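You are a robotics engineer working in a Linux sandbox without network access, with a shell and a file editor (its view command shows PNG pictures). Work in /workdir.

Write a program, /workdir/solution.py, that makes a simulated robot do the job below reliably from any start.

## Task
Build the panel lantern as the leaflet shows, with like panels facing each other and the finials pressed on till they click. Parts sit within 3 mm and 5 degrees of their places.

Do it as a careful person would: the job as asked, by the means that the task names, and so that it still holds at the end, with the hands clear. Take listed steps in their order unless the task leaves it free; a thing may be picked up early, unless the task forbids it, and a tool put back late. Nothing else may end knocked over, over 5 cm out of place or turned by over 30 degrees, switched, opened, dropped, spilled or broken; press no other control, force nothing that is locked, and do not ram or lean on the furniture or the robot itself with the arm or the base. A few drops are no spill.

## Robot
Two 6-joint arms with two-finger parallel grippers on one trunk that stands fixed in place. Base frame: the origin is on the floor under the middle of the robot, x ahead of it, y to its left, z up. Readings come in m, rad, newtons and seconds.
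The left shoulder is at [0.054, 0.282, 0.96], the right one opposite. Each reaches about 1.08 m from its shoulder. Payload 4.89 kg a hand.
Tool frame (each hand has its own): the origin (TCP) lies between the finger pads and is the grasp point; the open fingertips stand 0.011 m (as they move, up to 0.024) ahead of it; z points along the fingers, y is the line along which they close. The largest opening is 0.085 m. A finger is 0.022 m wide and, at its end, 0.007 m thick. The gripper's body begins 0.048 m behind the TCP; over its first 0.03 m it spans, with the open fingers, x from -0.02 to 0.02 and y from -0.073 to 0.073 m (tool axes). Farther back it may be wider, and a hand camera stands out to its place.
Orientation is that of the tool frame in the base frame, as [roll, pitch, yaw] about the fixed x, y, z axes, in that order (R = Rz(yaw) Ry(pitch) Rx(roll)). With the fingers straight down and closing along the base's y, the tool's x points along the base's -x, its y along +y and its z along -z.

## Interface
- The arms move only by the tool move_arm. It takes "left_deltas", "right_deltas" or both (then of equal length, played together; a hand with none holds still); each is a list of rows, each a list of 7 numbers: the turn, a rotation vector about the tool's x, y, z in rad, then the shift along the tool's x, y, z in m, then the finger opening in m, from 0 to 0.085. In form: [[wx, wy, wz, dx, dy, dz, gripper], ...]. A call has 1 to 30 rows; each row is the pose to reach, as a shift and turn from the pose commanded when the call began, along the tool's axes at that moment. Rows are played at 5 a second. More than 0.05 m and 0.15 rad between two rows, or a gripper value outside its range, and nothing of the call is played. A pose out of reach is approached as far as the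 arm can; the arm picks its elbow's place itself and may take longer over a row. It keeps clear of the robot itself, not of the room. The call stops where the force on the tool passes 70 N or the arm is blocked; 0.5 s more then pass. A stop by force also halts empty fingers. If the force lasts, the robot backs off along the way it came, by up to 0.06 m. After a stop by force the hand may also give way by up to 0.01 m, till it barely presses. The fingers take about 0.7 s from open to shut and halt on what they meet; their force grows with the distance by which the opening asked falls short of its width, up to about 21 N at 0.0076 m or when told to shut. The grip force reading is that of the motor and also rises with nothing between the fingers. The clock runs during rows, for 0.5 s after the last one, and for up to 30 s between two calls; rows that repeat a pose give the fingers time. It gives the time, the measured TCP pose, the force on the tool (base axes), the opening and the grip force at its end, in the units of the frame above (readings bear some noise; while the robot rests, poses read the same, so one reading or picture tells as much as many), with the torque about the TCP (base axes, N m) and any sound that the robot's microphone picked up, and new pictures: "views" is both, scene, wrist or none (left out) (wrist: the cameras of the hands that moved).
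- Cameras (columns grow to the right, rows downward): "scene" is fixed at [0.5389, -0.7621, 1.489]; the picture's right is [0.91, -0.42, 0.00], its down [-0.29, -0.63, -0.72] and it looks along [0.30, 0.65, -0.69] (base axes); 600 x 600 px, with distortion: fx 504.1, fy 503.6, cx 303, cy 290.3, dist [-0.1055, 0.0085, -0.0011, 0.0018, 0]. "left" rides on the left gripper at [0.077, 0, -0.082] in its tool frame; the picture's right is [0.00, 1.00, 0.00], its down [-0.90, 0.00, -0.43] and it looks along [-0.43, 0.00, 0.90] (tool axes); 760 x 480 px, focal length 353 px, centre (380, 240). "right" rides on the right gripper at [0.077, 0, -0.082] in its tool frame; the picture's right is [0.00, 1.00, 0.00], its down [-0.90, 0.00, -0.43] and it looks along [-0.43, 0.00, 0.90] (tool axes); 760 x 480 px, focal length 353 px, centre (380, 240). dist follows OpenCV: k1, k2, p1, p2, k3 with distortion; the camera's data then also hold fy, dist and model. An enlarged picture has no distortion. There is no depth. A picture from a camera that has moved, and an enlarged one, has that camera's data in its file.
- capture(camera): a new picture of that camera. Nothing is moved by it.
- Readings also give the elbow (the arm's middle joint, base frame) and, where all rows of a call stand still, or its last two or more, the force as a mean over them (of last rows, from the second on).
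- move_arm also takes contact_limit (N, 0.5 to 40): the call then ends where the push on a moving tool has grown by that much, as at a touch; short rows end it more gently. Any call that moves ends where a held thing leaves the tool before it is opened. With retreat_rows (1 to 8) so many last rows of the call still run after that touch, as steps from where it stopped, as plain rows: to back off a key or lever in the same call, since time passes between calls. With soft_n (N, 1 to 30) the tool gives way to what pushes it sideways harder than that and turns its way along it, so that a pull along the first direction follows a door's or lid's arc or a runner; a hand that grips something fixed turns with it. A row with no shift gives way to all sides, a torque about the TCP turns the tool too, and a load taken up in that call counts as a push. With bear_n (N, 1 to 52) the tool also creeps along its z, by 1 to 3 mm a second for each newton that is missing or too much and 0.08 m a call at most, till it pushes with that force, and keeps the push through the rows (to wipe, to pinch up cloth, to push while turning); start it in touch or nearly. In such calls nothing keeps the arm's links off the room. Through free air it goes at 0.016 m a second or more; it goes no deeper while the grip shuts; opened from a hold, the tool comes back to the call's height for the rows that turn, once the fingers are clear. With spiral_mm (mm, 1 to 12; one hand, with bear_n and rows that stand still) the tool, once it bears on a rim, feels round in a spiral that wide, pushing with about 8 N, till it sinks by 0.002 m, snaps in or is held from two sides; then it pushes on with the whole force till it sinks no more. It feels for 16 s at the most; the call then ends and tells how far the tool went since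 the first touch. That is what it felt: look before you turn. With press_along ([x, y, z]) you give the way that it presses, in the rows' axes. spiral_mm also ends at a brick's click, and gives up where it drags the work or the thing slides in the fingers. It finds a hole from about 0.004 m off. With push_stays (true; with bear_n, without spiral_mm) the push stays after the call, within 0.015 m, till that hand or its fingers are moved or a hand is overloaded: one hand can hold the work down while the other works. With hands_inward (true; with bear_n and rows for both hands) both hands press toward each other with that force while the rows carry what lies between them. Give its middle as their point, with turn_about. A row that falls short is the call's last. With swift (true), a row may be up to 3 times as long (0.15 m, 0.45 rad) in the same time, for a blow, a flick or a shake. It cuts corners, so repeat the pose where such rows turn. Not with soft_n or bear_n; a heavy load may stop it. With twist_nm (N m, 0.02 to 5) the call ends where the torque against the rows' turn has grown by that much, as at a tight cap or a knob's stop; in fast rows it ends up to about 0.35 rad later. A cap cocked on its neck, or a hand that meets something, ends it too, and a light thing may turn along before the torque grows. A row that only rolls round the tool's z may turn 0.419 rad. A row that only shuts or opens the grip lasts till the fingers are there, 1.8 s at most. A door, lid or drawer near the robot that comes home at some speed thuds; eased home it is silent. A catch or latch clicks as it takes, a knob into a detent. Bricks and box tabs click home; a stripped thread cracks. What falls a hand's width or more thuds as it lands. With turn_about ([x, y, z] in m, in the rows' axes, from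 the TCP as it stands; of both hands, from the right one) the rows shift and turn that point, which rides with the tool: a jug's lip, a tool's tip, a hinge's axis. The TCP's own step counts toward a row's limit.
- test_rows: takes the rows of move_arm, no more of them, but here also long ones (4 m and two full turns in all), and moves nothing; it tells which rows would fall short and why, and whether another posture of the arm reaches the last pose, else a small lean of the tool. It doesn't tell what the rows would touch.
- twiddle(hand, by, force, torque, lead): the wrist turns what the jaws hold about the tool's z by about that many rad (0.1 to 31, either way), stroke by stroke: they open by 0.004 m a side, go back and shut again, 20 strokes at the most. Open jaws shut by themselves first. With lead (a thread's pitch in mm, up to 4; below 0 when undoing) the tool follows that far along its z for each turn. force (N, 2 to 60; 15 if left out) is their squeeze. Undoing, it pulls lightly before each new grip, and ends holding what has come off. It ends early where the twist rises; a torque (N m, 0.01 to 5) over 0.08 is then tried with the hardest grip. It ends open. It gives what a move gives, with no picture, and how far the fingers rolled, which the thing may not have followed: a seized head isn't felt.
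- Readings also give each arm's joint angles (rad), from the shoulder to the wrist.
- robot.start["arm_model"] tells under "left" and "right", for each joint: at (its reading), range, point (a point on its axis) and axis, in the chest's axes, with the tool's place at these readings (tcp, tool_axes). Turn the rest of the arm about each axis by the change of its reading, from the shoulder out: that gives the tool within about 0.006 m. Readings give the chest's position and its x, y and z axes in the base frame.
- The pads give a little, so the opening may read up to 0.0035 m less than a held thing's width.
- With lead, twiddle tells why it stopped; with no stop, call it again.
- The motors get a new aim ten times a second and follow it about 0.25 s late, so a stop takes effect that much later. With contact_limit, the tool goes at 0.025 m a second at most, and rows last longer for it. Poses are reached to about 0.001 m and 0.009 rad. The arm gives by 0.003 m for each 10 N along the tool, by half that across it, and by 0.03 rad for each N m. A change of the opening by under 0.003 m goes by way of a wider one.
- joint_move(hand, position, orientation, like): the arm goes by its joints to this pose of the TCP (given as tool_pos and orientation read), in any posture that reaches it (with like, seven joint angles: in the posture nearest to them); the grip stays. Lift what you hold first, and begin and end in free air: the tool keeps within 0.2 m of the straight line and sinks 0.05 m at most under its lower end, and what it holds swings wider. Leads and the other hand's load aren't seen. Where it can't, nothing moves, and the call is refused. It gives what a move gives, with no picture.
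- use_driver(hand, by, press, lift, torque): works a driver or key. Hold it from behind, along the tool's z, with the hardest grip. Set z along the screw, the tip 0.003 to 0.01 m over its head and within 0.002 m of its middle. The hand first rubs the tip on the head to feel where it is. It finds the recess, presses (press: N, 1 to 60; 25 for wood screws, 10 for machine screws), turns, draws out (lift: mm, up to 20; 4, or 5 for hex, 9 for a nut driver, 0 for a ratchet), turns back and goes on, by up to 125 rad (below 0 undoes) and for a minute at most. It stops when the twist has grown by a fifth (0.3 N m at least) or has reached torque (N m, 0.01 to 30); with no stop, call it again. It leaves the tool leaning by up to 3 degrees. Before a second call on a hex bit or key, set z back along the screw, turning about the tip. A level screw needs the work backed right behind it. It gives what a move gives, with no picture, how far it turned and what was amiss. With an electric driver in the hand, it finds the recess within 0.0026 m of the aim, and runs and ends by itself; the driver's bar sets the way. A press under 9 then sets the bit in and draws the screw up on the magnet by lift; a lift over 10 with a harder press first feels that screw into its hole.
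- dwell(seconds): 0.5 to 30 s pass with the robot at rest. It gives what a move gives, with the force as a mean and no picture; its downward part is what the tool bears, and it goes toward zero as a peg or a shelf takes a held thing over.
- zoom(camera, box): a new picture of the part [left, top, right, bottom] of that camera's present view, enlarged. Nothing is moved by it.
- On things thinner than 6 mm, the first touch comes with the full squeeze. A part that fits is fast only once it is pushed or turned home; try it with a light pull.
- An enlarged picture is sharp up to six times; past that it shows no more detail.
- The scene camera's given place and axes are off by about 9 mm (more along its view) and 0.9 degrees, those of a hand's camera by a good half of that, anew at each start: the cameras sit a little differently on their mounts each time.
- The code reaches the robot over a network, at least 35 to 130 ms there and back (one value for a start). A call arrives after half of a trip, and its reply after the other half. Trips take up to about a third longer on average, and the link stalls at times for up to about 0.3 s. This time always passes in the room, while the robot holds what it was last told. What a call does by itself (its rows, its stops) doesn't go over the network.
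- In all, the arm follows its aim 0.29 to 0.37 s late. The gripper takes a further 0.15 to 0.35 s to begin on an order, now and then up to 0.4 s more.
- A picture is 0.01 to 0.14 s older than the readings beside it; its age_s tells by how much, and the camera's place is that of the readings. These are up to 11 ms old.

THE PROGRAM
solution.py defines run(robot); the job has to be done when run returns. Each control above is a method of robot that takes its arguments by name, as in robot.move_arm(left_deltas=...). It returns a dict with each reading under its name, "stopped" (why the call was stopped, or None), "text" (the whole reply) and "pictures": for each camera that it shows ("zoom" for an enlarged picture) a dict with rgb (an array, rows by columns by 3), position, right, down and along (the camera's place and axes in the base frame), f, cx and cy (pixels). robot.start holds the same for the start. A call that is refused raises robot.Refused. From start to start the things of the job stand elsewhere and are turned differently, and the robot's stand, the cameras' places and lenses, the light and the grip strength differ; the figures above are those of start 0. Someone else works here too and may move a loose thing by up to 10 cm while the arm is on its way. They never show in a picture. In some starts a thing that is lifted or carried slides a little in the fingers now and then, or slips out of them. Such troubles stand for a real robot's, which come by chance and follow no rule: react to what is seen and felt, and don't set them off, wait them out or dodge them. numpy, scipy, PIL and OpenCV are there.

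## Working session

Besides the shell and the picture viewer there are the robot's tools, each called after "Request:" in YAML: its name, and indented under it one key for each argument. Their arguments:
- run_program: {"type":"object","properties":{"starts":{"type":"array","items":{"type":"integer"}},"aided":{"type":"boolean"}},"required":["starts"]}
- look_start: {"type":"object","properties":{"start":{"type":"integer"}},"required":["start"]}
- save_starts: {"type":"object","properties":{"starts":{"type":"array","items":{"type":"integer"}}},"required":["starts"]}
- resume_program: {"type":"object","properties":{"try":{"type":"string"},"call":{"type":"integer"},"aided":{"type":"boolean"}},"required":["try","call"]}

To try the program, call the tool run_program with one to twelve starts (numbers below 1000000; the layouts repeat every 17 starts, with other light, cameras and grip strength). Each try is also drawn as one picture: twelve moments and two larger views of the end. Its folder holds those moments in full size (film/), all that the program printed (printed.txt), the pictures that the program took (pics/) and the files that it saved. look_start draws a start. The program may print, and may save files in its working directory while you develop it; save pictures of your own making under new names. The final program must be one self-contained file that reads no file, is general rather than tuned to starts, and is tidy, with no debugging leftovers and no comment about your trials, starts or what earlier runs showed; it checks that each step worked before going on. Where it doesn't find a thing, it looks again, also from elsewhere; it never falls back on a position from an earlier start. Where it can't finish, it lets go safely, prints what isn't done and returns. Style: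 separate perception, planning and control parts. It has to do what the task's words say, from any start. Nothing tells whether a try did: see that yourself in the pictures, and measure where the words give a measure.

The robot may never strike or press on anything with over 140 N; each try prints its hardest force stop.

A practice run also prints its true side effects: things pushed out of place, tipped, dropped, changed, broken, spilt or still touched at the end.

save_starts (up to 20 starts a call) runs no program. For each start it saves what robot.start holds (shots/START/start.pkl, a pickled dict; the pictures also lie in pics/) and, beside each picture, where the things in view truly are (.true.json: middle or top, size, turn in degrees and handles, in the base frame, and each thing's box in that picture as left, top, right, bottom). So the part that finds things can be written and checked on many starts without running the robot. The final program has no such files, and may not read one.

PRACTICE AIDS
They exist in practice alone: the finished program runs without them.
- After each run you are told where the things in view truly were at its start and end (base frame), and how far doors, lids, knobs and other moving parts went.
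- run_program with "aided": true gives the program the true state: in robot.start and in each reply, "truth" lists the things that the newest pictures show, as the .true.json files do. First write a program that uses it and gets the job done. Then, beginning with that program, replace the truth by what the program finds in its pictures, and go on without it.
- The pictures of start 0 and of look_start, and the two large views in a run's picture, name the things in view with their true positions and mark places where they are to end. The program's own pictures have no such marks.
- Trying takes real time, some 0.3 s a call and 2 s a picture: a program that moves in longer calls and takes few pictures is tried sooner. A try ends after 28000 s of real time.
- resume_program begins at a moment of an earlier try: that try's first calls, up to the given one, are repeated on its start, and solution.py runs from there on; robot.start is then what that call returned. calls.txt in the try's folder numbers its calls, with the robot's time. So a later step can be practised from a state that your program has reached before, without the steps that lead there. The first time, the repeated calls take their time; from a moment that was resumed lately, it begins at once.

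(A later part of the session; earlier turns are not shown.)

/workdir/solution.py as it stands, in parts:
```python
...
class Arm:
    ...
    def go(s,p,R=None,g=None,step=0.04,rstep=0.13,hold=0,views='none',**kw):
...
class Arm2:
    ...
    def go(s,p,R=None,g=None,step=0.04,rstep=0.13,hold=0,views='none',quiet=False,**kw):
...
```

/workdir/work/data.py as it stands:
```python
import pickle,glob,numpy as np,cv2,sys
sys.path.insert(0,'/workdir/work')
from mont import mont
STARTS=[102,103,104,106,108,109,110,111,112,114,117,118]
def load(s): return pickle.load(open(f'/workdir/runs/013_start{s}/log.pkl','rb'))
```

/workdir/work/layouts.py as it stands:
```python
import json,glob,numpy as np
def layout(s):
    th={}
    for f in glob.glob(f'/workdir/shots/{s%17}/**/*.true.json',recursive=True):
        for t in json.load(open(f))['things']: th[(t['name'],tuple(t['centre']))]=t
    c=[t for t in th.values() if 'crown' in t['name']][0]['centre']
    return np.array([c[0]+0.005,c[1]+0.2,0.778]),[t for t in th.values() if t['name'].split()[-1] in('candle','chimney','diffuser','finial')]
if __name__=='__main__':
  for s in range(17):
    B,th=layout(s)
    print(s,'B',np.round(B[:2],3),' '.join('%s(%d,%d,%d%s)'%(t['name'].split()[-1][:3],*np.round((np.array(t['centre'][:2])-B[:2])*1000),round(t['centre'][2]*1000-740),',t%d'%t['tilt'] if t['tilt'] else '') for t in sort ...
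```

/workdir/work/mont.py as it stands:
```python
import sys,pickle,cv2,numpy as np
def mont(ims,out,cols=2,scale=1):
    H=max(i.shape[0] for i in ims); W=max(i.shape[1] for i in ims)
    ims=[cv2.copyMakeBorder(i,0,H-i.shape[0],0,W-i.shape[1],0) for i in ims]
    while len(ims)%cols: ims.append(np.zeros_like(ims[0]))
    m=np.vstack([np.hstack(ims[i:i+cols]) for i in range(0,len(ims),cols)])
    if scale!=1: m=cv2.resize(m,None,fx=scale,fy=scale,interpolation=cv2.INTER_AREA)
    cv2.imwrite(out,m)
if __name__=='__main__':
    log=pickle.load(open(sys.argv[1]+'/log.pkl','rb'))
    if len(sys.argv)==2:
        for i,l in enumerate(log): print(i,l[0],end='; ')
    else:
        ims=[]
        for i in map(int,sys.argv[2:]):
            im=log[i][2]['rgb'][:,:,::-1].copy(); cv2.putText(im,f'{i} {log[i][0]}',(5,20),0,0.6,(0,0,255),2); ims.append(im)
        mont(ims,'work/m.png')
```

```bash
mkdir -p /workdir/work/src && cd /workdir/work/src && cat > a_geometry.py <<'E'
"""Builds the panel lantern: candle, chimney, posts, panels, crown, diffuser and finials.

The hand cameras are calibrated on the lantern's base and all parts are found by fitting their
edges to pictures. Each part is fetched with a planned grasp, measured in the hand just above its
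place, felt into it with a light force and checked after the hand has let go.

Lengths are in metres, angles in degrees unless named otherwise, poses are 4 x 4 matrices.
"""
import itertools
from dataclasses import dataclass, field

import cv2
import numpy as np
from scipy import ndimage
from scipy.optimize import least_squares
from scipy.spatial.transform import Rotation

# ======================================================================================
# Geometry: poses and oriented boxes
# ======================================================================================

EX, EY, UP = np.eye(3)


def unit(v):
    return v / np.maximum(np.linalg.norm(v, axis=-1, keepdims=True), 1e-12)


def frame(origin=(0, 0, 0), axes=np.eye(3)):
    pose = np.eye(4)
    pose[:3, :3], pose[:3, 3] = axes, origin
    return pose


def shift(x=0.0, y=0.0, z=0.0):
    return frame((x, y, z))


def turn(axis, degrees):
    return frame(axes=Rotation.from_rotvec(np.radians(degrees) * axis).as_matrix())


def apply(pose, points):
    return np.asarray(points) @ pose[:3, :3].T + pose[:3, 3]


def moved(poses, by):
    """The poses displaced by vectors given in the robot's base frame."""
    poses = np.array(poses)
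    poses[..., :3, 3] += by
    return poses


def displacement(step):
    """The pose for a 6-vector of shift and rotation vector (rad)."""
    return frame(step[:3], Rotation.from_rotvec(step[3:]).as_matrix())


def difference(a, b):
    """The 6-vector that leads from pose a to pose b, in a's axes."""
    step = np.linalg.solve(a, b)
    return np.r_[step[:3, 3], Rotation.from_matrix(step[:3, :3]).as_rotvec()]


def angle_between(a, b):
    return np.degrees(np.arccos(np.clip(np.sum(unit(a) * unit(b), axis=-1), -1, 1)))


def ramp(value, low, high):
    return np.clip((value - low) / (high - low), 0, 1)


def box(centre, size, axes=np.eye(3)):
    """A set of one box. A box is five rows: its three axes, its centre and its half sizes."""
    return np.vstack([axes.T, centre, np.multiply(size, 0.5)])[None]


def block(xs, ys, zs):
    spans = np.array([xs, ys, zs], float)
    return box(spans.mean(1), np.ptp(spans, axis=1))


def drum(radius, low, high):
    """An octagonal prism about the z axis, as four boxes."""
    size = (2 * radius * np.cos(np.pi / 8), 2 * radius * np.sin(np.pi / 8), high - low)
    return join(*(box((0, 0, (low + high) / 2), size, turn(UP, 45 * k)[:3, :3]) for k in range(4)))


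def beams(start, end, side, width, depth):
    """Boxes between pairs of points; `side` is the direction in which they are `width` wide."""
    along = unit(end - start)
    half = np.stack(np.broadcast_arrays(np.linalg.norm(end - start, axis=-1), width, depth), -1) / 2
    return np.stack(np.broadcast_arrays(along, side, np.cross(along, side), (start + end) / 2, half), -2)


def join(*sets):
    return np.concatenate([np.zeros((0, 5, 3)), *sets])


def carried(boxes, poses):
    """The boxes as seen from outside the frames (one pose or a stack of them) that hold them."""
    out = np.broadcast_to(boxes, poses.shape[:-2] + boxes.shape).copy()
    out[..., :4, :] = boxes[:, :4] @ poses[..., None, :3, :3].swapaxes(-1, -2)
    out[..., 3, :] += poses[..., None, :3, 3]
    return out


def corners(boxes):
    signs = np.array(list(itertools.product((-1, 1), repeat=3)))
    return (boxes[:, None, 3] + (signs * boxes[:, None, 4]) @ boxes[:, :3]).reshape(-1, 3)


def clearance(moving, fixed, cap=0.03):
    """For each of a stack of box sets, a lower bound (up to cap) of its distance from the fixed boxes."""
    flat = moving.reshape(-1, 5, 3)
    span, fixed_span = (np.einsum('ni,nij->nj', b[:, 4], abs(b[:, :3])) for b in (flat, fixed))
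    near = np.ones((len(flat), len(fixed)), bool)
    for k in range(3):
        near &= abs(flat[:, None, 3, k] - fixed[:, 3, k]) < span[:, None, k] + fixed_span[:, k] + cap
    first, second = np.nonzero(near)
    result = np.full(len(moving), cap)
    for at in range(0, len(first), 20000):
        a, b = flat[first[at:at + 20000]], fixed[second[at:at + 20000]]
        crossed = unit(np.cross(a[:, :3, None], b[:, None, :3]).reshape(-1, 9, 3) + 1e-7 * UP)
        axes = np.concatenate([a[:, :3], b[:, :3], crossed], 1)
        gap = abs(axes @ (a[:, 3] - b[:, 3])[..., None])
        for c in (a, b):
            gap -= abs(axes @ c[:, :3].swapaxes(1, 2)) @ c[:, 4, :, None]
        np.minimum.at(result, first[at:at + 20000] // moving.shape[1], gap.max(axis=(1, 2)))
    return result


def hidden(eye, points, boxes, short=0.0015):
    """Whether a box lies on the way from the eye to each point, which is left `short` out."""
    rays = points - eye
    length = np.linalg.norm(rays, axis=1)
    origin = np.einsum('nij,nj->ni', boxes[:, :3], eye - boxes[:, 3])[..., None]
    speed = boxes[:, :3] @ (rays / length[:, None]).T
    speed[abs(speed) < 1e-9] = 1e-9
    middle, half = -origin / speed, boxes[:, 4, :, None] / abs(speed)
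    enter, leave = (middle - half).max(1), (middle + half).min(1)
    return ((enter > 0) & (enter + 0.0005 < leave) & (enter < length - short)).any(0)


E
cat > b_parts.py <<'E'
# ======================================================================================
# The kit: shapes of the parts and the plan of the board
# ======================================================================================

WOOD, WHITE, GOLD, BLUE, RED = range(5)


class Shape:
    """A part's solid (boxes) and its edges. Its frame is in the middle of its underside, z up."""

    def __init__(self, name, symmetry, spacing=0.003):
        self.name, self.spacing = name, spacing
        self.turns = np.array([turn(UP, 360 * k / symmetry) for k in range(symmetry)])
        self.boxes = join()
        self.creases = np.zeros((0, 14))  # point, tangent, two face normals, sharp, hue
        self.flanks = np.zeros((0, 5))  # radius, height, radial and axial normal, hue

    def solid(self, *boxes):
        self.boxes = join(self.boxes, *boxes)
        return self

    def edge(self, points, tangents, normals_a, normals_b, hue, sharp=True):
        columns = np.broadcast_arrays(points, tangents, normals_a, normals_b)
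        self.creases = np.vstack([self.creases, np.hstack([*columns, np.tile([sharp, hue], (len(points), 1))])])
        return self

    def line(self, a, b, normal_a, normal_b, hue=WOOD, spacing=None):
        a, b = np.array(a), np.array(b)
        count = max(2, round(np.linalg.norm(b - a) / (spacing or self.spacing)))
        return self.edge(a + np.outer((np.arange(count) + 0.75) / (count + 0.5), b - a), unit(b - a),
                         normal_a, normal_b, hue)

    def rim(self, half, height, facing, hue=WOOD, centre=(0, 0), hole=False, spacing=None):
        """The four edges of a level rectangle whose face looks up (facing 1) or down (-1)."""
        middle, half = np.array([*centre, height]), np.r_[half * np.ones(2), 0]
        for out, along in ((EX, EY), (-EX, EY), (EY, EX), (-EY, EX)):
            self.line(middle + (out - along) * half, middle + (out + along) * half, facing * UP,
                      -out if hole else out, hue, spacing)
        return self

    def slab(self, half, low, high, hue=WOOD, underside=True):
        hx, hy = half * np.ones(2)
        self.solid(block((-hx, hx), (-hy, hy), (low, high))).rim(half, high, 1, hue)
        if underside:
            self.rim(half, low, -1, hue)
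        for sx, sy in itertools.product((-1, 1), repeat=2):
            if high - low > 0.008:
                self.line((sx * hx, sy * hy, low), (sx * hx, sy * hy, high), sx * EX, sy * EY, hue)
        return self

    def circle(self, radius, height, below, above, hue, sharp=True, centre=(0, 0)):
        """A round edge between two faces, whose normals are given as (radial, axial)."""
        angles = np.linspace(0, 2 * np.pi, max(12, round(2 * np.pi * radius / min(self.spacing, 0.004))), False)
        out = np.c_[np.cos(angles), np.sin(angles), 0 * angles]
        return self.edge(radius * out + [*centre, height], np.cross(UP, out), below[0] * out + below[1] * UP,
                         above[0] * out + above[1] * UP, hue, sharp)

    def lathe(self, profile, hue):
        """A turned surface from (radius, height) points that run upward."""
        profile = np.array(profile)
        steps = np.diff(profile, axis=0)
        normals = unit(steps[:, ::-1] * [1, -1])
        for start, step, normal in zip(profile, steps, normals):
            count = max(1, round(np.linalg.norm(step) / self.spacing))
            if abs(normal[0]) > 0.2:
                points = start + np.outer((np.arange(count) + 0.5) / count, step)
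                self.flanks = np.vstack([self.flanks, np.c_[points, np.tile([*normal, hue], (count, 1))]])
        for (radius, height), below, above in zip(profile[1:], normals, normals[1:]):
            self.circle(radius, height, below, above, hue, sharp=below @ above < 0.5)
        return self

    def outline(self, eye):
        """The edge points that face the eye, each with the normal of its plane of sight (outward at
        the silhouette), its hue and whether it is on the silhouette."""
        points, tangents, a, b = (self.creases[:, k:k + 3] for k in (0, 3, 6, 9))
        sight = unit(eye - points)
        shows_a, shows_b = np.sum(a * sight, 1) > 0, np.sum(b * sight, 1) > 0
        outer = shows_a != shows_b
        normals = np.cross(tangents, sight)
        keep = (outer | (shows_a & (self.creases[:, 12] > 0))) & (np.linalg.norm(normals, axis=1) > 0.2)
        normals = unit(normals) * np.sign(np.sum(normals * (a + b), 1) + 1e-12)[:, None]
        found = [np.c_[points, normals, self.creases[:, 13], outer][keep]]
        radius, height, radial, axial, hue = self.flanks.T
        cosine = (radial * radius - axial * (eye[2] - height)) / (radial * np.hypot(*eye[:2]) + 1e-9)
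        for side in (-1, 1):
            angle = np.arctan2(eye[1], eye[0]) + side * np.arccos(np.clip(cosine, -1, 1))
            c, s = np.cos(angle), np.sin(angle)
            found.append(np.c_[radius * c, radius * s, height, radial * c, radial * s, axial, hue,
                               np.ones_like(c)][abs(cosine) < 0.9])
        found = np.vstack(found)
        return found[:, :3], found[:, 3:6], found[:, 6].astype(int), found[:, 7] > 0


PITCH = 0.058  # from the lantern's axis to the posts, in x and in y
QUADRANTS = ((1, -1), (1, 1), (-1, -1), (-1, 1))
TENON, SHOULDER, POST_HEIGHT = 0.020, 0.140, 0.162  # heights on a post
PANEL_WIDTH, PANEL_HEIGHT, PANEL_THICKNESS = 0.105, 0.119, 0.0024
RING_HEIGHT, CROWN_HEIGHT, PLUG_HEIGHT = 0.008, 0.010, 0.006


def base_shape():
    """The base has its frame on its top face."""
    shape = Shape('base', 4, 0.006).rim(0.075, 0, 1)
    shape.solid(block((-0.075, 0.075), (-0.075, 0.075), (-0.026, 0)), drum(0.0225, 0, RING_HEIGHT))
    for quadrant in QUADRANTS:
        shape.rim(0.0066, 0, 1, centre=np.multiply(quadrant, PITCH), hole=True, spacing=0.003)
    return shape


def crown_shape():
    shape = Shape('crown', 4, 0.006).rim(0.075, CROWN_HEIGHT, 1).rim(0.075, 0, -1)
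    shape.rim(0.042, CROWN_HEIGHT, 1, hole=True)
    for quarter, quadrant in zip(shape.turns, QUADRANTS):
        shape.solid(carried(block((-0.075, 0.075), (0.042, 0.075), (0, CROWN_HEIGHT)), quarter))
        shape.circle(0.005, CROWN_HEIGHT, (-1, 0), (0, 1), WOOD, centre=np.multiply(quadrant, PITCH))
    return shape


def post_shape():
    shape = Shape('post', 4, 0.005).slab(0.006, 0, TENON).slab(0.009, TENON, SHOULDER)
    for quarter, side in itertools.product(shape.turns, (-1, 1)):
        ends = apply(quarter, [(0.009, side * 0.0018, TENON), (0.009, side * 0.0018, SHOULDER)])
        shape.line(*ends, quarter[:3, 0], quarter[:3, 0], spacing=0.008)
    shape.spacing = 0.002
    shape.lathe([(0.004, SHOULDER), (0.004, 0.158), (0.00275, POST_HEIGHT), (0, POST_HEIGHT)], WOOD)
    return shape.solid(drum(0.004, SHOULDER, POST_HEIGHT))


def panel_shape(name, hue):
    return Shape(name, 2, 0.005).slab(np.array([PANEL_WIDTH, PANEL_THICKNESS]) / 2, 0, PANEL_HEIGHT, hue)


def candle_shape():
    shape = Shape('candle', 24).lathe([(0, 0), (0.019, 0), (0.019, 0.025), (0, 0.025)], WHITE)
    shape.lathe([(0.003, 0.028), (0.004, 0.032), (0.003, 0.037), (0.0005, 0.043)], GOLD)
    return shape.solid(drum(0.019, 0, 0.025), box((0, 0, 0.034), (0.006, 0.006, 0.018)))


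def chimney_shape():
    shape = Shape('chimney', 24, 0.004).lathe([(0, 0), (0.025, 0), (0.025, 0.075), (0, 0.075)], WHITE)
    return shape.solid(drum(0.025, 0, 0.075))


def diffuser_shape():
    shape = Shape('diffuser', 4, 0.004).slab(0.046, PLUG_HEIGHT, 0.009, WHITE)
    shape.spacing = 0.0025
    shape.lathe([(0.009, 0.016), (0.009, 0.027), (0, 0.027)], GOLD)
    return shape.solid(block((-0.041, 0.041), (-0.041, 0.041), (0, PLUG_HEIGHT)), drum(0.009, 0.009, 0.027))


def finial_shape():
    dome = [(0.01 * np.cos(a), 0.015 + 0.01 * np.sin(a)) for a in np.linspace(0, np.pi / 2, 7)]
    shape = Shape('finial', 24, 0.002).lathe([(0, 0), (0.01, 0), *dome], GOLD)
    return shape.solid(drum(0.01, 0, 0.02), box((0, 0, 0.022), (0.008, 0.008, 0.005)))


def leaflet_shape():
    """The leaflet leans back from its lower edge, whose middle is its origin."""
    slope = turn(EY, 36)
    shape = Shape('leaflet', 1, 0.008)
    face, top = -slope[:3, 0], 0.3 * slope[:3, 2]
    shape.line(-0.21 * EY, 0.21 * EY, face, -unit(face + slope[:3, 2]), WHITE)
    for side in (-EY, EY):
        shape.line(0.21 * side, 0.21 * side + top, face, unit(0.1 * side - face), WHITE)
    return shape.solid(carried(block((0, 0.004), (-0.21, 0.21), (0, 0.33)), slope),
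                       block((0.06, 0.2), (-0.21, 0.21), (0, 0.08)))


BASE, CROWN, POST, LEAFLET = base_shape(), crown_shape(), post_shape(), leaflet_shape()
CANDLE, CHIMNEY, DIFFUSER, FINIAL = candle_shape(), chimney_shape(), diffuser_shape(), finial_shape()
BLUE_PANEL, RED_PANEL = panel_shape('blue panel', BLUE), panel_shape('red panel', RED)

# The board, in a frame on the middle of the base's top face.
TABLE_LEVEL, BOARD_LEVEL = -0.038, -0.026
BOARD_X, BOARD_Y = (-0.195, 0.095), (-0.41, 0.41)
RACK_X = [-0.1495 + 0.065 * k for k in range(4)]
CROWN_REST = shift(-0.005, -0.2, -0.014)
POST_RESTS = [shift(x, 0.3, -0.024) for x in RACK_X]
PANEL_RESTS = [shift(x, 0.19, BOARD_LEVEL) @ turn(UP, 90) for x in RACK_X]
GROUND = join(block((-1, 1), (-1.5, 1.5), (-0.2, TABLE_LEVEL)), block(BOARD_X, BOARD_Y, (TABLE_LEVEL, BOARD_LEVEL)))
HOLDERS = join(
    block((-0.085, 0.085), (-0.02, 0.02), (BOARD_LEVEL, -0.016)),
    block((-0.02, 0.02), (-0.085, 0.085), (BOARD_LEVEL, -0.016)),
    block((-0.17, 0.066), (0.284, 0.316), (BOARD_LEVEL, -0.004)),
    *(block((x - 0.008, x + 0.008), (0.145, 0.235), (BOARD_LEVEL, -0.01)) for x in RACK_X),
    *(block((-0.085, 0.075), (y - 0.005, y + 0.005), (BOARD_LEVEL, -0.014)) for y in (-0.236, -0.164)),
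    *(box((-0.16, y, -0.022), (0.007, 0.007, 0.008)) for y in (-0.29, -0.23, -0.17, -0.11)))


E
cat > c_robot.py <<'E'
# ======================================================================================
# The robot's build: kinematics and bulk of an arm (the right one mirrors the left one)
# ======================================================================================

SIDES = {'left': 1, 'right': -1}
SHOULDER_POINT = np.array([0.06, 0.42, 0.96])
UPPER_ARM, FOREARM, WRIST_OFFSET, WRIST_LINK, HAND_LENGTH = 0.425, 0.392, 0.134, 0.1, 0.242
JOINT_LOW = np.array([-2.9, -1.6, -0.1, -1.08, 0.2, -2.9])
JOINT_HIGH = np.array([2.9, 1.9, 2.6, 4.7, 2.9, 2.9])
WIDE_OPEN = 0.085
FINGERS_DOWN = frame(axes=np.diag([-1.0, 1.0, -1.0]))
CAMERA_MOUNT = frame((0.077, 0, -0.082), np.array([[0, 1, 0], [-0.9025, 0, -0.4307], [-0.4307, 0, 0.9025]]).T)


def arm_plane(heading):
    out = np.stack([np.cos(heading), np.sin(heading), 0 * heading], -1)
    return out, np.cross(UP, out)


def joints_for(side, poses):
    """Joint angles (rad) for tool poses, and the length of reach left over (below 0: out of reach)."""
    mirror = np.array([1, SIDES[side], 1])
    x, z, tcp = (poses[..., :3, k] * mirror for k in (0, 2, 3))
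    wrist = tcp - HAND_LENGTH * z - SHOULDER_POINT
    distance = np.maximum(np.hypot(wrist[..., 0], wrist[..., 1]), WRIST_OFFSET)
    heading = np.arctan2(wrist[..., 1], wrist[..., 0]) + np.arcsin(WRIST_OFFSET / distance)
    out, across = arm_plane(heading)
    link = unit(np.cross(z, across))
    joint = wrist - WRIST_LINK * link
    ahead, height = np.sum(joint * out, -1), joint[..., 2]
    stretch = np.hypot(ahead, height)
    elbow = np.arccos(np.clip((stretch ** 2 - UPPER_ARM ** 2 - FOREARM ** 2) / (2 * UPPER_ARM * FOREARM), -1, 1))
    lift = np.arctan2(ahead, height) - np.arctan2(FOREARM * np.sin(elbow), UPPER_ARM + FOREARM * np.cos(elbow))
    joints = np.stack([-heading, lift, elbow, lift + elbow - np.arctan2(-link[..., 2], np.sum(link * out, -1)),
                       np.arccos(np.clip(-np.sum(z * across, -1), -1, 1)),
                       np.arctan2(np.sum(np.cross(link, x) * z, -1), -np.sum(link * x, -1))], -1)
    within = np.minimum(joints - JOINT_LOW, JOINT_HIGH - joints).min(-1)
    return joints, np.minimum(UPPER_ARM + FOREARM - stretch, 0.3 * within)


def posture(side, joints):
    """The tool poses for a stack of joint angles, and boxes round the forearm and the wrist."""
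    q = joints.T[..., None]
    mirror = np.array([1, SIDES[side], 1])
    out, across = arm_plane(-joints[:, 0])
    elbow = SHOULDER_POINT + UPPER_ARM * (np.sin(q[1]) * out + np.cos(q[1]) * UP)
    joint = elbow + FOREARM * (np.sin(q[1] + q[2]) * out + np.cos(q[1] + q[2]) * UP)
    link = np.cos(q[1] + q[2] - q[3]) * out - np.sin(q[1] + q[2] - q[3]) * UP
    bend = joint - WRIST_OFFSET * across
    wrist = bend + WRIST_LINK * link
    z = -across * np.cos(q[4]) - np.cross(link, across) * np.sin(q[4])
    x = np.cross(z, link) * np.sin(q[5]) - link * np.cos(q[5])
    poses = np.tile(np.eye(4), (len(joints), 1, 1))
    poses[:, :3] = np.stack([x * mirror, np.cross(z * mirror, x * mirror), z * mirror,
                             (wrist + HAND_LENGTH * z) * mirror], -1)
    links = np.stack([beams(elbow, joint, across, 0.1, 0.1),
                      beams(joint + 0.06 * across, bend, link, 0.085, 0.085),
                      beams(bend - 0.06 * link, wrist, across, 0.08, 0.08),
                      beams(wrist - 0.06 * z, wrist + 0.07 * z, link, 0.08, 0.08)], 1)
    links[:, :, :4] *= mirror
    return poses, links


def fingertips(opening):
    """How far the fingertips stand ahead of the tool's origin."""
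    return 0.024 - 0.013 * (opening / WIDE_OPEN) ** 2


def hand_boxes(opening, fingers=True):
    """The gripper and its camera in the tool's frame."""
    tip, face = fingertips(opening), opening / 2
    boxes = [drum(0.039, -0.18, -0.085), block((-0.02, 0.02), (-0.04, 0.04), (-0.09, -0.051)),
             block((0.068, 0.102), (-0.02, 0.02), (-0.112, -0.078)),
             block((0.03, 0.08), (-0.01, 0.01), (-0.118, -0.094)),
             block((-0.058, -0.03), (-0.02, 0.02), (-0.118, -0.08))]
    for s in (-1, 1):
        root, knuckle = np.array([0, s * (face + 0.012), tip - 0.042]), np.array([0, s * (0.056 + 0.2 * face), -0.068])
        boxes += [beams(root, knuckle, EX, 0.028, 0.02)[None],
                  beams(root, np.array([0, s * 0.014, -0.07]), EX, 0.038, 0.012)[None],
                  block((-0.014, 0.014), (s * 0.03, knuckle[1] + s * 0.008), (-0.09, -0.06))]
        if fingers:
            boxes += [block((-0.011, 0.011), (s * face, s * (face + 0.007)), (tip - 0.037, tip)),
                      block((-0.011, 0.011), (s * face, s * (face + 0.013)), (tip - 0.045, tip - 0.007))]
    return join(*boxes)


def arm_boxes(side, poses, rigid):
    """The arm's bulk at a stack of tool poses; `rigid` are the boxes that ride with the tool."""
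    return np.concatenate([posture(side, joints_for(side, poses)[0])[1], carried(rigid, poses)], 1)


E
cat > d1_views.py <<'E'
# ======================================================================================
# Perception: pictures, and fitting a shape's edges to them
# ======================================================================================

TABLE_COLOUR = np.array([165.0, 103.0, 88.0])


class Camera:
    """What is learnt about a hand's camera: its colour balance and the error of its mount."""

    def __init__(self):
        self.gain, self.error = np.ones(3), np.eye(4)

    def balance(self, rgb):
        """Scales the colours so that the red table top, which fills much of the picture, looks as it is."""
        pixels = rgb.reshape(-1, 3).astype(float)
        reddish = pixels[(pixels[:, 0] > 1.25 * pixels[:, 1:].max(1)) & (pixels[:, 0] > 0.4 * np.median(pixels))]
        if len(reddish) > 2000:
            self.gain = TABLE_COLOUR / np.median(reddish, axis=0)


class View:
    """A picture, with the boxes of the robot that may have been in front of things."""

    def __init__(self, picture, camera, robot_boxes):
        self.rgb, self.camera, self.robot_boxes = np.asarray(picture['rgb']), camera, robot_boxes
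        axes = np.column_stack([picture[name] for name in ('right', 'down', 'along')])
        self.given_pose = frame(picture['position'], Rotation.from_matrix(axes).as_matrix())
        self.focal, self.centre = picture['f'], np.array([picture['cx'], picture['cy']]) - 0.5

    @property
    def pose(self):
        return self.given_pose @ self.camera.error

    @property
    def eye(self):
        return self.pose[:3, 3]

    def project(self, points, border=2):
        """Pixels, depths and whether the points are in the picture."""
        local = apply(np.linalg.inv(self.pose), points)
        pixels = self.centre + self.focal * local[..., :2] / np.maximum(local[..., 2:], 1e-3)
        inside = ((pixels > border) & (pixels < np.array(self.rgb.shape[1::-1]) - 1 - border)).all(-1)
        return pixels, local[..., 2], inside & (local[..., 2] > 0.02)

    def colours(self, pixels):
        """Balanced colours at a 2-d array of pixels."""
        found = cv2.remap(self.rgb.astype(np.float32), pixels.astype(np.float32), None, cv2.INTER_LINEAR,
                          borderMode=cv2.BORDER_REPLICATE)
        return found * self.camera.gain.astype(np.float32)


def tints(colours):
    """Log ratios of green to red and of blue to green, and the brightness."""
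    red, green, blue = np.moveaxis(colours + 4, -1, 0)
    return np.log(green / red), np.log(blue / green), colours.max(-1)


def likeness(colours, hue):
    """How well colours match the material, from 0 to 1."""
    greener, bluer, bright = tints(colours)
    if hue == WHITE:
        return ramp(bluer, -0.2, -0.12) * ramp(greener, -0.3, -0.2) * ramp(greener, 0.1, 0.04) * ramp(bright, 50, 90)
    if hue == GOLD:
        return ramp(bluer, -0.5, -0.8) * ramp(greener, -0.55, -0.4)
    if hue == BLUE:
        return ramp(greener, 0.2, 0.5)
    if hue == RED:
        return ramp(greener, -0.7, -1.0)
    return ramp(greener, -0.25, -0.18) * ramp(greener, 0.02, -0.03) * ramp(bluer, -0.14, -0.2) * ramp(bluer, -0.6, -0.45)


@dataclass
class Trace:
    """Edge points of a shape in pictures, each with the picture's edges across it."""
    slopes: np.ndarray  # pixels across the edge for each unit of the six pose parameters
    offsets: np.ndarray  # where the picture's edges lie, in pixels
    strengths: np.ndarray  # how well each of them suits, from 0 to 1
    blur: np.ndarray  # pixels within which a well fitted edge lies
    outer: np.ndarray

    def support(self, steps, widths):
        """The support of each edge point by each of its picture edges, after steps of the pose."""
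        miss = (steps @ self.slopes.T)[..., None] - self.offsets
        return self.strengths * np.exp(-0.5 * (miss / widths[:, None]) ** 2)


def trace(shape, pose, view, obstacles, pivot, sigma, share, peaks=6):
    """Looks across the shape's visible edges, as far as this share of the pose's uncertainty asks for."""
    points, normals, hues, outer = shape.outline(apply(np.linalg.inv(pose), view.eye))
    points, normals = apply(pose, points), normals @ pose[:3, :3].T
    pixels, depths, inside = view.project(points, 4)
    blockers = join(obstacles, view.robot_boxes, carried(shape.boxes, pose))
    seen = np.flatnonzero(inside)
    seen = seen[~hidden(view.eye, points[seen], blockers)]
    if len(seen) < 5:
        return None
    points, normals, hues, outer, pixels, depths = (a[seen] for a in (points, normals, hues, outer, pixels, depths))
    flat = normals @ view.pose[:3, :2]
    across, scale = unit(flat), view.focal / depths
    rate = normals * (scale / np.linalg.norm(flat, axis=1))[:, None]
    slopes = np.c_[rate @ pivot[:3, :3], np.cross(points - pivot[:3, 3], rate) @ pivot[:3, :3]] * sigma

    reach = 3 * share * np.linalg.norm(slopes, axis=1) + 3
    half = int(min(reach.max(), 90)) + 4
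    scan = np.arange(-half, half + 1)
    line = pixels[:, None] + scan[:, None] * across[:, None]
    along = (across[:, ::-1] * [1, -1] * np.clip(0.0004 * scale, 0.5, 1.5)[:, None])[:, None]
    colours = view.colours(np.vstack([line + k * along for k in range(-2, 3)])).reshape(5, *line.shape[:2], 3).mean(0)
    gradient = ndimage.gaussian_filter1d(colours, 0.9, axis=1, order=1)
    contrast = np.linalg.norm(gradient, axis=2) / (colours.mean(2) + 40)
    before, here, after = contrast[:, 3:-5], contrast[:, 4:-4], contrast[:, 5:-3]
    offsets = scan[4:-4] + 0.5 * (after - before) / np.maximum(2 * here - before - after, 1e-9)
    strengths = ramp(here, 0.008, 0.03) * (0.3 + 0.7 * here / (here + 0.05))
    strengths *= (here > before) & (here >= after) & (abs(scan[4:-4]) < reach[:, None])
    for hue in set(hues) - {WOOD}:
        match = likeness(colours, hue)
        inner, beyond = np.maximum(match[:, :-8], match[:, 2:-6]), np.minimum(match[:, 8:], match[:, 6:-2])
        suits = np.where(outer[:, None], (0.2 + 0.8 * inner) * (1 - 0.6 * beyond), 0.15 + 0.35 * inner)
        strengths *= np.where(hues[:, None] == hue, suits, 1)
    best = np.argsort(-strengths, axis=1)[:, :peaks]
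    return Trace(slopes, np.clip(np.take_along_axis(offsets, best, 1), -half, half),
                 np.take_along_axis(strengths, best, 1), np.hypot(0.6, 0.0002 * scale), outer)


def align(edges, so_far, share, rng):
    """The step of the pose, in units of its uncertainty, that lays the edges best on the pictures."""
    spread = share * np.linalg.norm(edges.slopes, axis=1)
    steps = np.zeros((1, 6))
    if np.median(spread / edges.blur) > 1:
        trials = np.vstack([steps, share * rng.normal(size=(2500, 6)) * rng.uniform(0.5, 1.5, (2500, 1))])
        some = rng.permutation(len(spread))[:250]
        grid = np.linspace(-4, 4, 81) * spread[some, None]
        miss = (grid[..., None] - edges.offsets[some, None]) / np.hypot(0.3 * spread, edges.blur)[some, None, None]
        table = (edges.strengths[some, None] * np.exp(-0.5 * miss ** 2)).max(2)
        cells = np.clip(np.rint(trials @ edges.slopes[some].T * (10 / (spread[some] + 1e-9)) + 40), 0, 80)
        votes = table[np.arange(len(some)), cells.astype(int)].mean(1) - 0.004 * np.sum((trials + so_far) ** 2, 1)
        steps = np.vstack([steps, trials[np.argsort(-votes)[:15]]])
    for narrowing in (0.3, 0.3, 0.22, 0.16, 0.11, 0.08, 0.05, 0.03, 0, 0):
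        widths = np.hypot(narrowing * spread, edges.blur)
        weights = edges.support(steps, widths)
        weights = weights / (weights.sum(2, keepdims=True) + 0.2) / (4 * widths[:, None] ** 2)
        information = (edges.slopes.T * weights.sum(2)[:, None]) @ edges.slopes
        pull = (weights * edges.offsets).sum(2) @ edges.slopes - so_far
        steps = np.linalg.solve(information + np.eye(6), pull[..., None])[..., 0]
    votes = edges.support(steps, 1.3 * edges.blur).max(2).mean(1) - 0.004 * np.sum((steps + so_far) ** 2, 1)
    return steps[np.argmax(votes)], information[np.argmax(votes)]


@dataclass
class Fit:
    pose: np.ndarray
    score: float = 0.0  # share of the silhouette that the pictures bear out
    count: int = 0  # edge points in view
    information: np.ndarray = field(default_factory=lambda: np.zeros((6, 6)))  # in the pivot's axes


def fit(shape, guess, views, obstacles, metres, degrees, pivot=None):
    """Fits a shape to the views. The guess is uncertain by so many metres along, and degrees about,
    the axes of the pivot (the guess itself unless given)."""
    pivot = guess if pivot is None else pivot
    sigma = np.r_[np.multiply(metres, np.ones(3)), np.radians(degrees) * np.ones(3)]
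    rng = np.random.default_rng(0)
    pose, so_far = guess, np.zeros(6)
    for share in (1, 0.3, 0.05):
        traces = [vars(t).values() for view in views if (t := trace(shape, pose, view, obstacles, pivot, sigma, share))]
        if not traces:
            return Fit(guess)
        edges = Trace(*map(np.concatenate, zip(*traces)))
        step, information = align(edges, so_far, share, rng)
        pose = pivot @ displacement(step * sigma) @ np.linalg.solve(pivot, pose)
        pivot, so_far = moved(pivot, pivot[:3, :3] @ (step * sigma)[:3]), so_far + step
    support = edges.support(step, 1.6 * edges.blur).max(1)
    score = np.average(support, weights=np.where(edges.outer, 1, 0.2))
    return Fit(pose, score, len(support), information / np.outer(sigma, sigma))


E
cat > ../build.py <<'E'
import glob,sys
src=''.join(open(f).read() for f in sorted(glob.glob('/workdir/work/src/[a-y]*.py'))).rstrip()+'\n'
open('/workdir/work/sol.py','w').write(src)
if len(sys.argv)>1:
    for extra in sys.argv[2:]: src+='\n\n'+open(extra).read()
    open('/workdir/solution.py','w').write(src)
E
cat > ../viz.py <<'E'
import sys; sys.path.insert(0,'/workdir/work')
import numpy as np,cv2
import sol as S
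from mont import mont
def image(view,k=1):
    im=np.clip(view.rgb*view.camera.gain,0,255).astype(np.uint8)[:,:,::-1].copy()
    return cv2.resize(im,None,fx=k,fy=k,interpolation=cv2.INTER_CUBIC) if k!=1 else im
def draw(im,view,shape,pose,obst=None,k=1,col=(0,255,0)):
    P,N,h,o=shape.outline(S.apply(np.linalg.inv(pose),view.eye)); P=S.apply(pose,P)
    uv,_,ins=view.project(P); ok=ins&~S.hidden(view.eye,P,S.join(S.join() if obst is None else obst,view.robot_boxes,S.carried(shape.boxes,pose)))
    for p,oo in zip(uv[ok],o[ok]): cv2.circle(im,tuple(np.round(((p+.5)*k-.5)*16).astype(int)),16,col if oo else (255,0,255),-1,cv2.LINE_AA,4)
def drawboxes(im,view,boxes,k=1,col=(255,255,0)):
    C=S.corners(boxes).reshape(-1,8,3)
    for c in C:
        uv,z,_=view.project(c)
        for i in range(8):
            for b in (1,2,4):
                if not i&b and min(z[i],z[i|b])>0.015 and abs(uv[[i,i|b]]).max()<5000: cv2.line(im,tuple(np.round((uv[i]+.5)*k-.5).astype(int)),tuple(np.round((uv[i|b]+.5)*k-.5).astype(int)),col,1)
def crop(im,view,pts,k=1,m=20):
    uv=view.project(pts)[0]*k; a=np.maximum(uv.min(0)-m,0).astype(int); b=(uv.max(0)+m).astype(int); return im[a[1]:b[1],a[0]:b[0]]
E
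cat > d2_survey.py <<'E'
# ======================================================================================
# Perception: finding the board, calibrating the cameras, finding loose parts
# ======================================================================================

def find_board(views, level=0.76, cell=0.004):
    """The board's rough frame, from matching its plan to a map of light wood; None if it isn't seen."""
    xs, ys = np.arange(0.3, 1.4, cell), np.arange(-0.9, 0.9, cell)
    points = np.stack([*np.meshgrid(xs, ys, indexing='ij'), np.full((len(xs), len(ys)), level)], -1)
    wood = np.zeros(points.shape[:2], np.float32)
    for view in views:
        pixels, _, inside = view.project(points)
        colours = view.colours(pixels)
        wood += (inside & (colours.max(-1) > 60)) * (2 * likeness(colours, WOOD) - 1)
    grid = np.stack(np.meshgrid(*(cell * np.arange(-n, n + 1) for n in (75, 125)), 0, indexing='ij'), -1)[:, :, 0]
    best, site = 0.35, None
    for heading in range(-30, 31, 2):
        x, y, _ = np.moveaxis(apply(turn(UP, -heading), grid), -1, 0)
        beyond = np.maximum(abs(x - np.mean(BOARD_X)) - np.ptp(BOARD_X) / 2, abs(y) - BOARD_Y[1])
        crown = np.maximum(abs(x - CROWN_REST[0, 3]), abs(y - CROWN_REST[1, 3]))
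        plan = (beyond < 0) * 2.0 - (beyond < 0.04)
        plan[(np.maximum(abs(x), abs(y)) < 0.075) | ((crown < 0.075) & (crown > 0.042))] = -2
        plan[(y > 0.12) & (y < 0.35) & (beyond < 0)] = 0
        match = cv2.matchTemplate(np.clip(wood, -1, 1), plan.astype(np.float32), cv2.TM_CCORR) / abs(plan).sum()
        i, j = np.unravel_index(match.argmax(), match.shape)
        if match[i, j] > best:
            best, site = match[i, j], shift(xs[i + 75], ys[j + 125], level + 0.018) @ turn(UP, heading)
    return site


def calibrate(views, site, obstacles):
    """Corrects the cameras' mounts so that all views agree on the base and the crown.
    Returns the poses of these two, or None if too few views bear them out."""
    cameras = list({view.camera: None for view in views})
    sigma = np.r_[0.02, 0.02, 0.01, 0.05, 0.003, 0.003, 0.0003, 0.03, np.tile([0.006] * 3 + [0.012] * 3, len(cameras))]

    def unpack(scaled):
        v = scaled * sigma
        base = site @ shift(*v[:3]) @ turn(UP, np.degrees(v[3]))
        crown = base @ CROWN_REST @ shift(*v[4:7]) @ turn(UP, np.degrees(v[7]))
        errors = {camera: displacement(step) for camera, step in zip(cameras, v[8:].reshape(-1, 6))}
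        return {BASE: base, CROWN: crown}, errors

    def misfits(scaled):
        poses, errors = unpack(scaled)
        return np.concatenate([scaled] + [
            root @ difference(view.given_pose @ errors[view.camera] @ seen, poses[shape])
            for view, shape, seen, root in sightings])

    state = np.zeros(len(sigma))
    for metres, degrees in ((0.007, 1.0), (0.002, 0.5), (0.0007, 0.2)):
        sightings, poses = [], unpack(state)[0]
        for view, shape in itertools.product(views, (BASE, CROWN)):
            found = fit(shape, poses[shape], [view], carried(obstacles, poses[BASE]), metres, degrees)
            if found.score > 0.45 and found.count > 60:
                root = np.linalg.cholesky(found.information + 1e-3 * np.eye(6)).T
                sightings.append((view, shape, np.linalg.solve(view.pose, found.pose), 0.5 * root))
        state = least_squares(misfits, state, loss='soft_l1', max_nfev=40).x
        for camera, error in unpack(state)[1].items():
            camera.error = error
    if min(len({view for view, *_ in sightings if view.camera is camera}) for camera in cameras) < 3:
        return None
    return unpack(state)[0]


E
cd /workdir && python3 work/build.py && cat > work/t_cal.py <<'E'
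from viz import *
from data import load,STARTS
from layouts import layout
import time,pickle
np.set_printoptions(suppress=True,precision=2,linewidth=200)
def views_of(s):
    log=load(s); cams={h:S.Camera() for h in S.SIDES}
    for l in log[:2]: cams[l[1]].balance(l[2]['rgb'])
    V=[]
    for l in log:
        v=S.View(l[2],cams[l[1]],S.arm_boxes(l[1],S.frame(l[3],l[4])[None],S.hand_boxes(0.085))[0]); v.tag=l[0]; v.truth=l[5]; v.side=l[1]; V.append(v)
    return V,cams
RACK=S.join(*(S.carried(S.POST.boxes,X) for X in S.POST_RESTS),*(S.carried(S.RED_PANEL.boxes,X) for X in S.PANEL_RESTS))
def calibrated(s):
    V,cams=views_of(s); c=pickle.load(open('/workdir/work/cal.pkl','rb'))[s]
    for h in cams: cams[h].error=c[h]
    return V,c['base'],c['crown']
if __name__=='__main__':
    out={}
    for s in STARTS:
        V,cams=views_of(s); B,_=layout(s); t=time.time()
        site=S.find_board(V[:2]); t1=time.time()
        P=S.calibrate([v for v in V if v.tag in('over','cal')],site,RACK)
        f=lambda X:np.r_[(X[:3,3]-B)*1000,np.degrees(np.arctan2(X[1,0],X[0,0]))]
        print(s,f(site),f(P[S.BASE]),f(P[S.CROWN]),*[S.difference(np.eye(4),c.error)*([1000]*3+[57.3]*3) for c in cams.values()],'%.1f %.1f'%(t1-t,time.time()-t1))
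        out[s]={'base':P[S.BASE],'crown':P[S.CROWN],**{h:c.error for h,c in cams.items()}}
    pickle.dump(out,open('/workdir/work/cal.pkl','wb'))
E
cd work && export OMP_NUM_THREADS=1 && python3 t_cal.py
```

```text
102 [5. 0. 0. 0.] [-0.21 -0.18 -1.24  0.06] [  -4.87 -200.34  -15.09    0.04] [-2.38  5.72 -0.4  -0.01 -0.04  0.52] [-4.3  -1.36  0.15  0.56  0.47  0.17] 0.5 5.3
103 [3. 0. 0. 0.] [-0.22 -0.24 -1.72 -0.04] [  -5.24 -200.63  -15.73   -0.03] [-1.52 -2.19 -4.16 -0.25  0.11 -0.27] [ 1.58 -3.69  7.92  0.33 -0.07  0.21] 0.6 8.2
104 [3. 0. 0. 0.] [-0.44 -1.   -1.49 -0.05] [  -5.41 -201.19  -15.48   -0.07] [ 1.68 -0.25  8.09 -0.4  -0.05 -0.02] [-0.11 -4.42 -2.88 -0.08 -0.02 -0.04] 0.6 8.2Traceback (most recent call last):
  File "/workdir/work/t_cal.py", line 25, in <module>
    print(s,f(site),f(P[S.BASE]),f(P[S.CROWN]),*[S.difference(np.eye(4),c.error)*([1000]*3+[57.3]*3) for c in cams.values()],'%.1f %.1f'%(t1-t,time.time()-t1))
                      ~^^^^^^^^
TypeError: 'NoneType' object is not subscriptable
```

```bash
cd /workdir; ls; ls work work/src runs; wc -l work/src/*; cat work/build.py
```

```text
pics
runs
shots
solution.py
start0
work
runs:
002_start14
003_start0
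004_start0
005_start11
006_start11
006_start3
007_start11
008_start11
009_start11
010_start11
011_start11
012_start11
013_start102
013_start103
013_start104
013_start106
013_start108
013_start109
013_start110
013_start111
013_start112
013_start114
013_start117
013_start118

work:
ba1.py
base.py
build.py
col1.py
data.py
e10.py
e11.py
e12.py
e13.py
e8.py
e9.py
kin.py
layouts.py
m.png
m0.png
m1.png
m2.png
mont.py
reach1.py
sol.py
src
t_cal.py
viz.py

work/src:
a_geometry.py
b_parts.py
c_robot.py
d1_views.py
d2_survey.py
  144 work/src/a_geometry.py
  189 work/src/b_parts.py
   91 work/src/c_robot.py
  177 work/src/d1_views.py
   64 work/src/d2_survey.py
  665 total
import glob,sys
src=''.join(open(f).read() for f in sorted(glob.glob('/workdir/work/src/[a-y]*.py'))).rstrip()+'\n'
open('/workdir/work/sol.py','w').write(src)
if len(sys.argv)>1:
    for extra in sys.argv[2:]: src+='\n\n'+open(extra).read()
    open('/workdir/solution.py','w').write(src)
```

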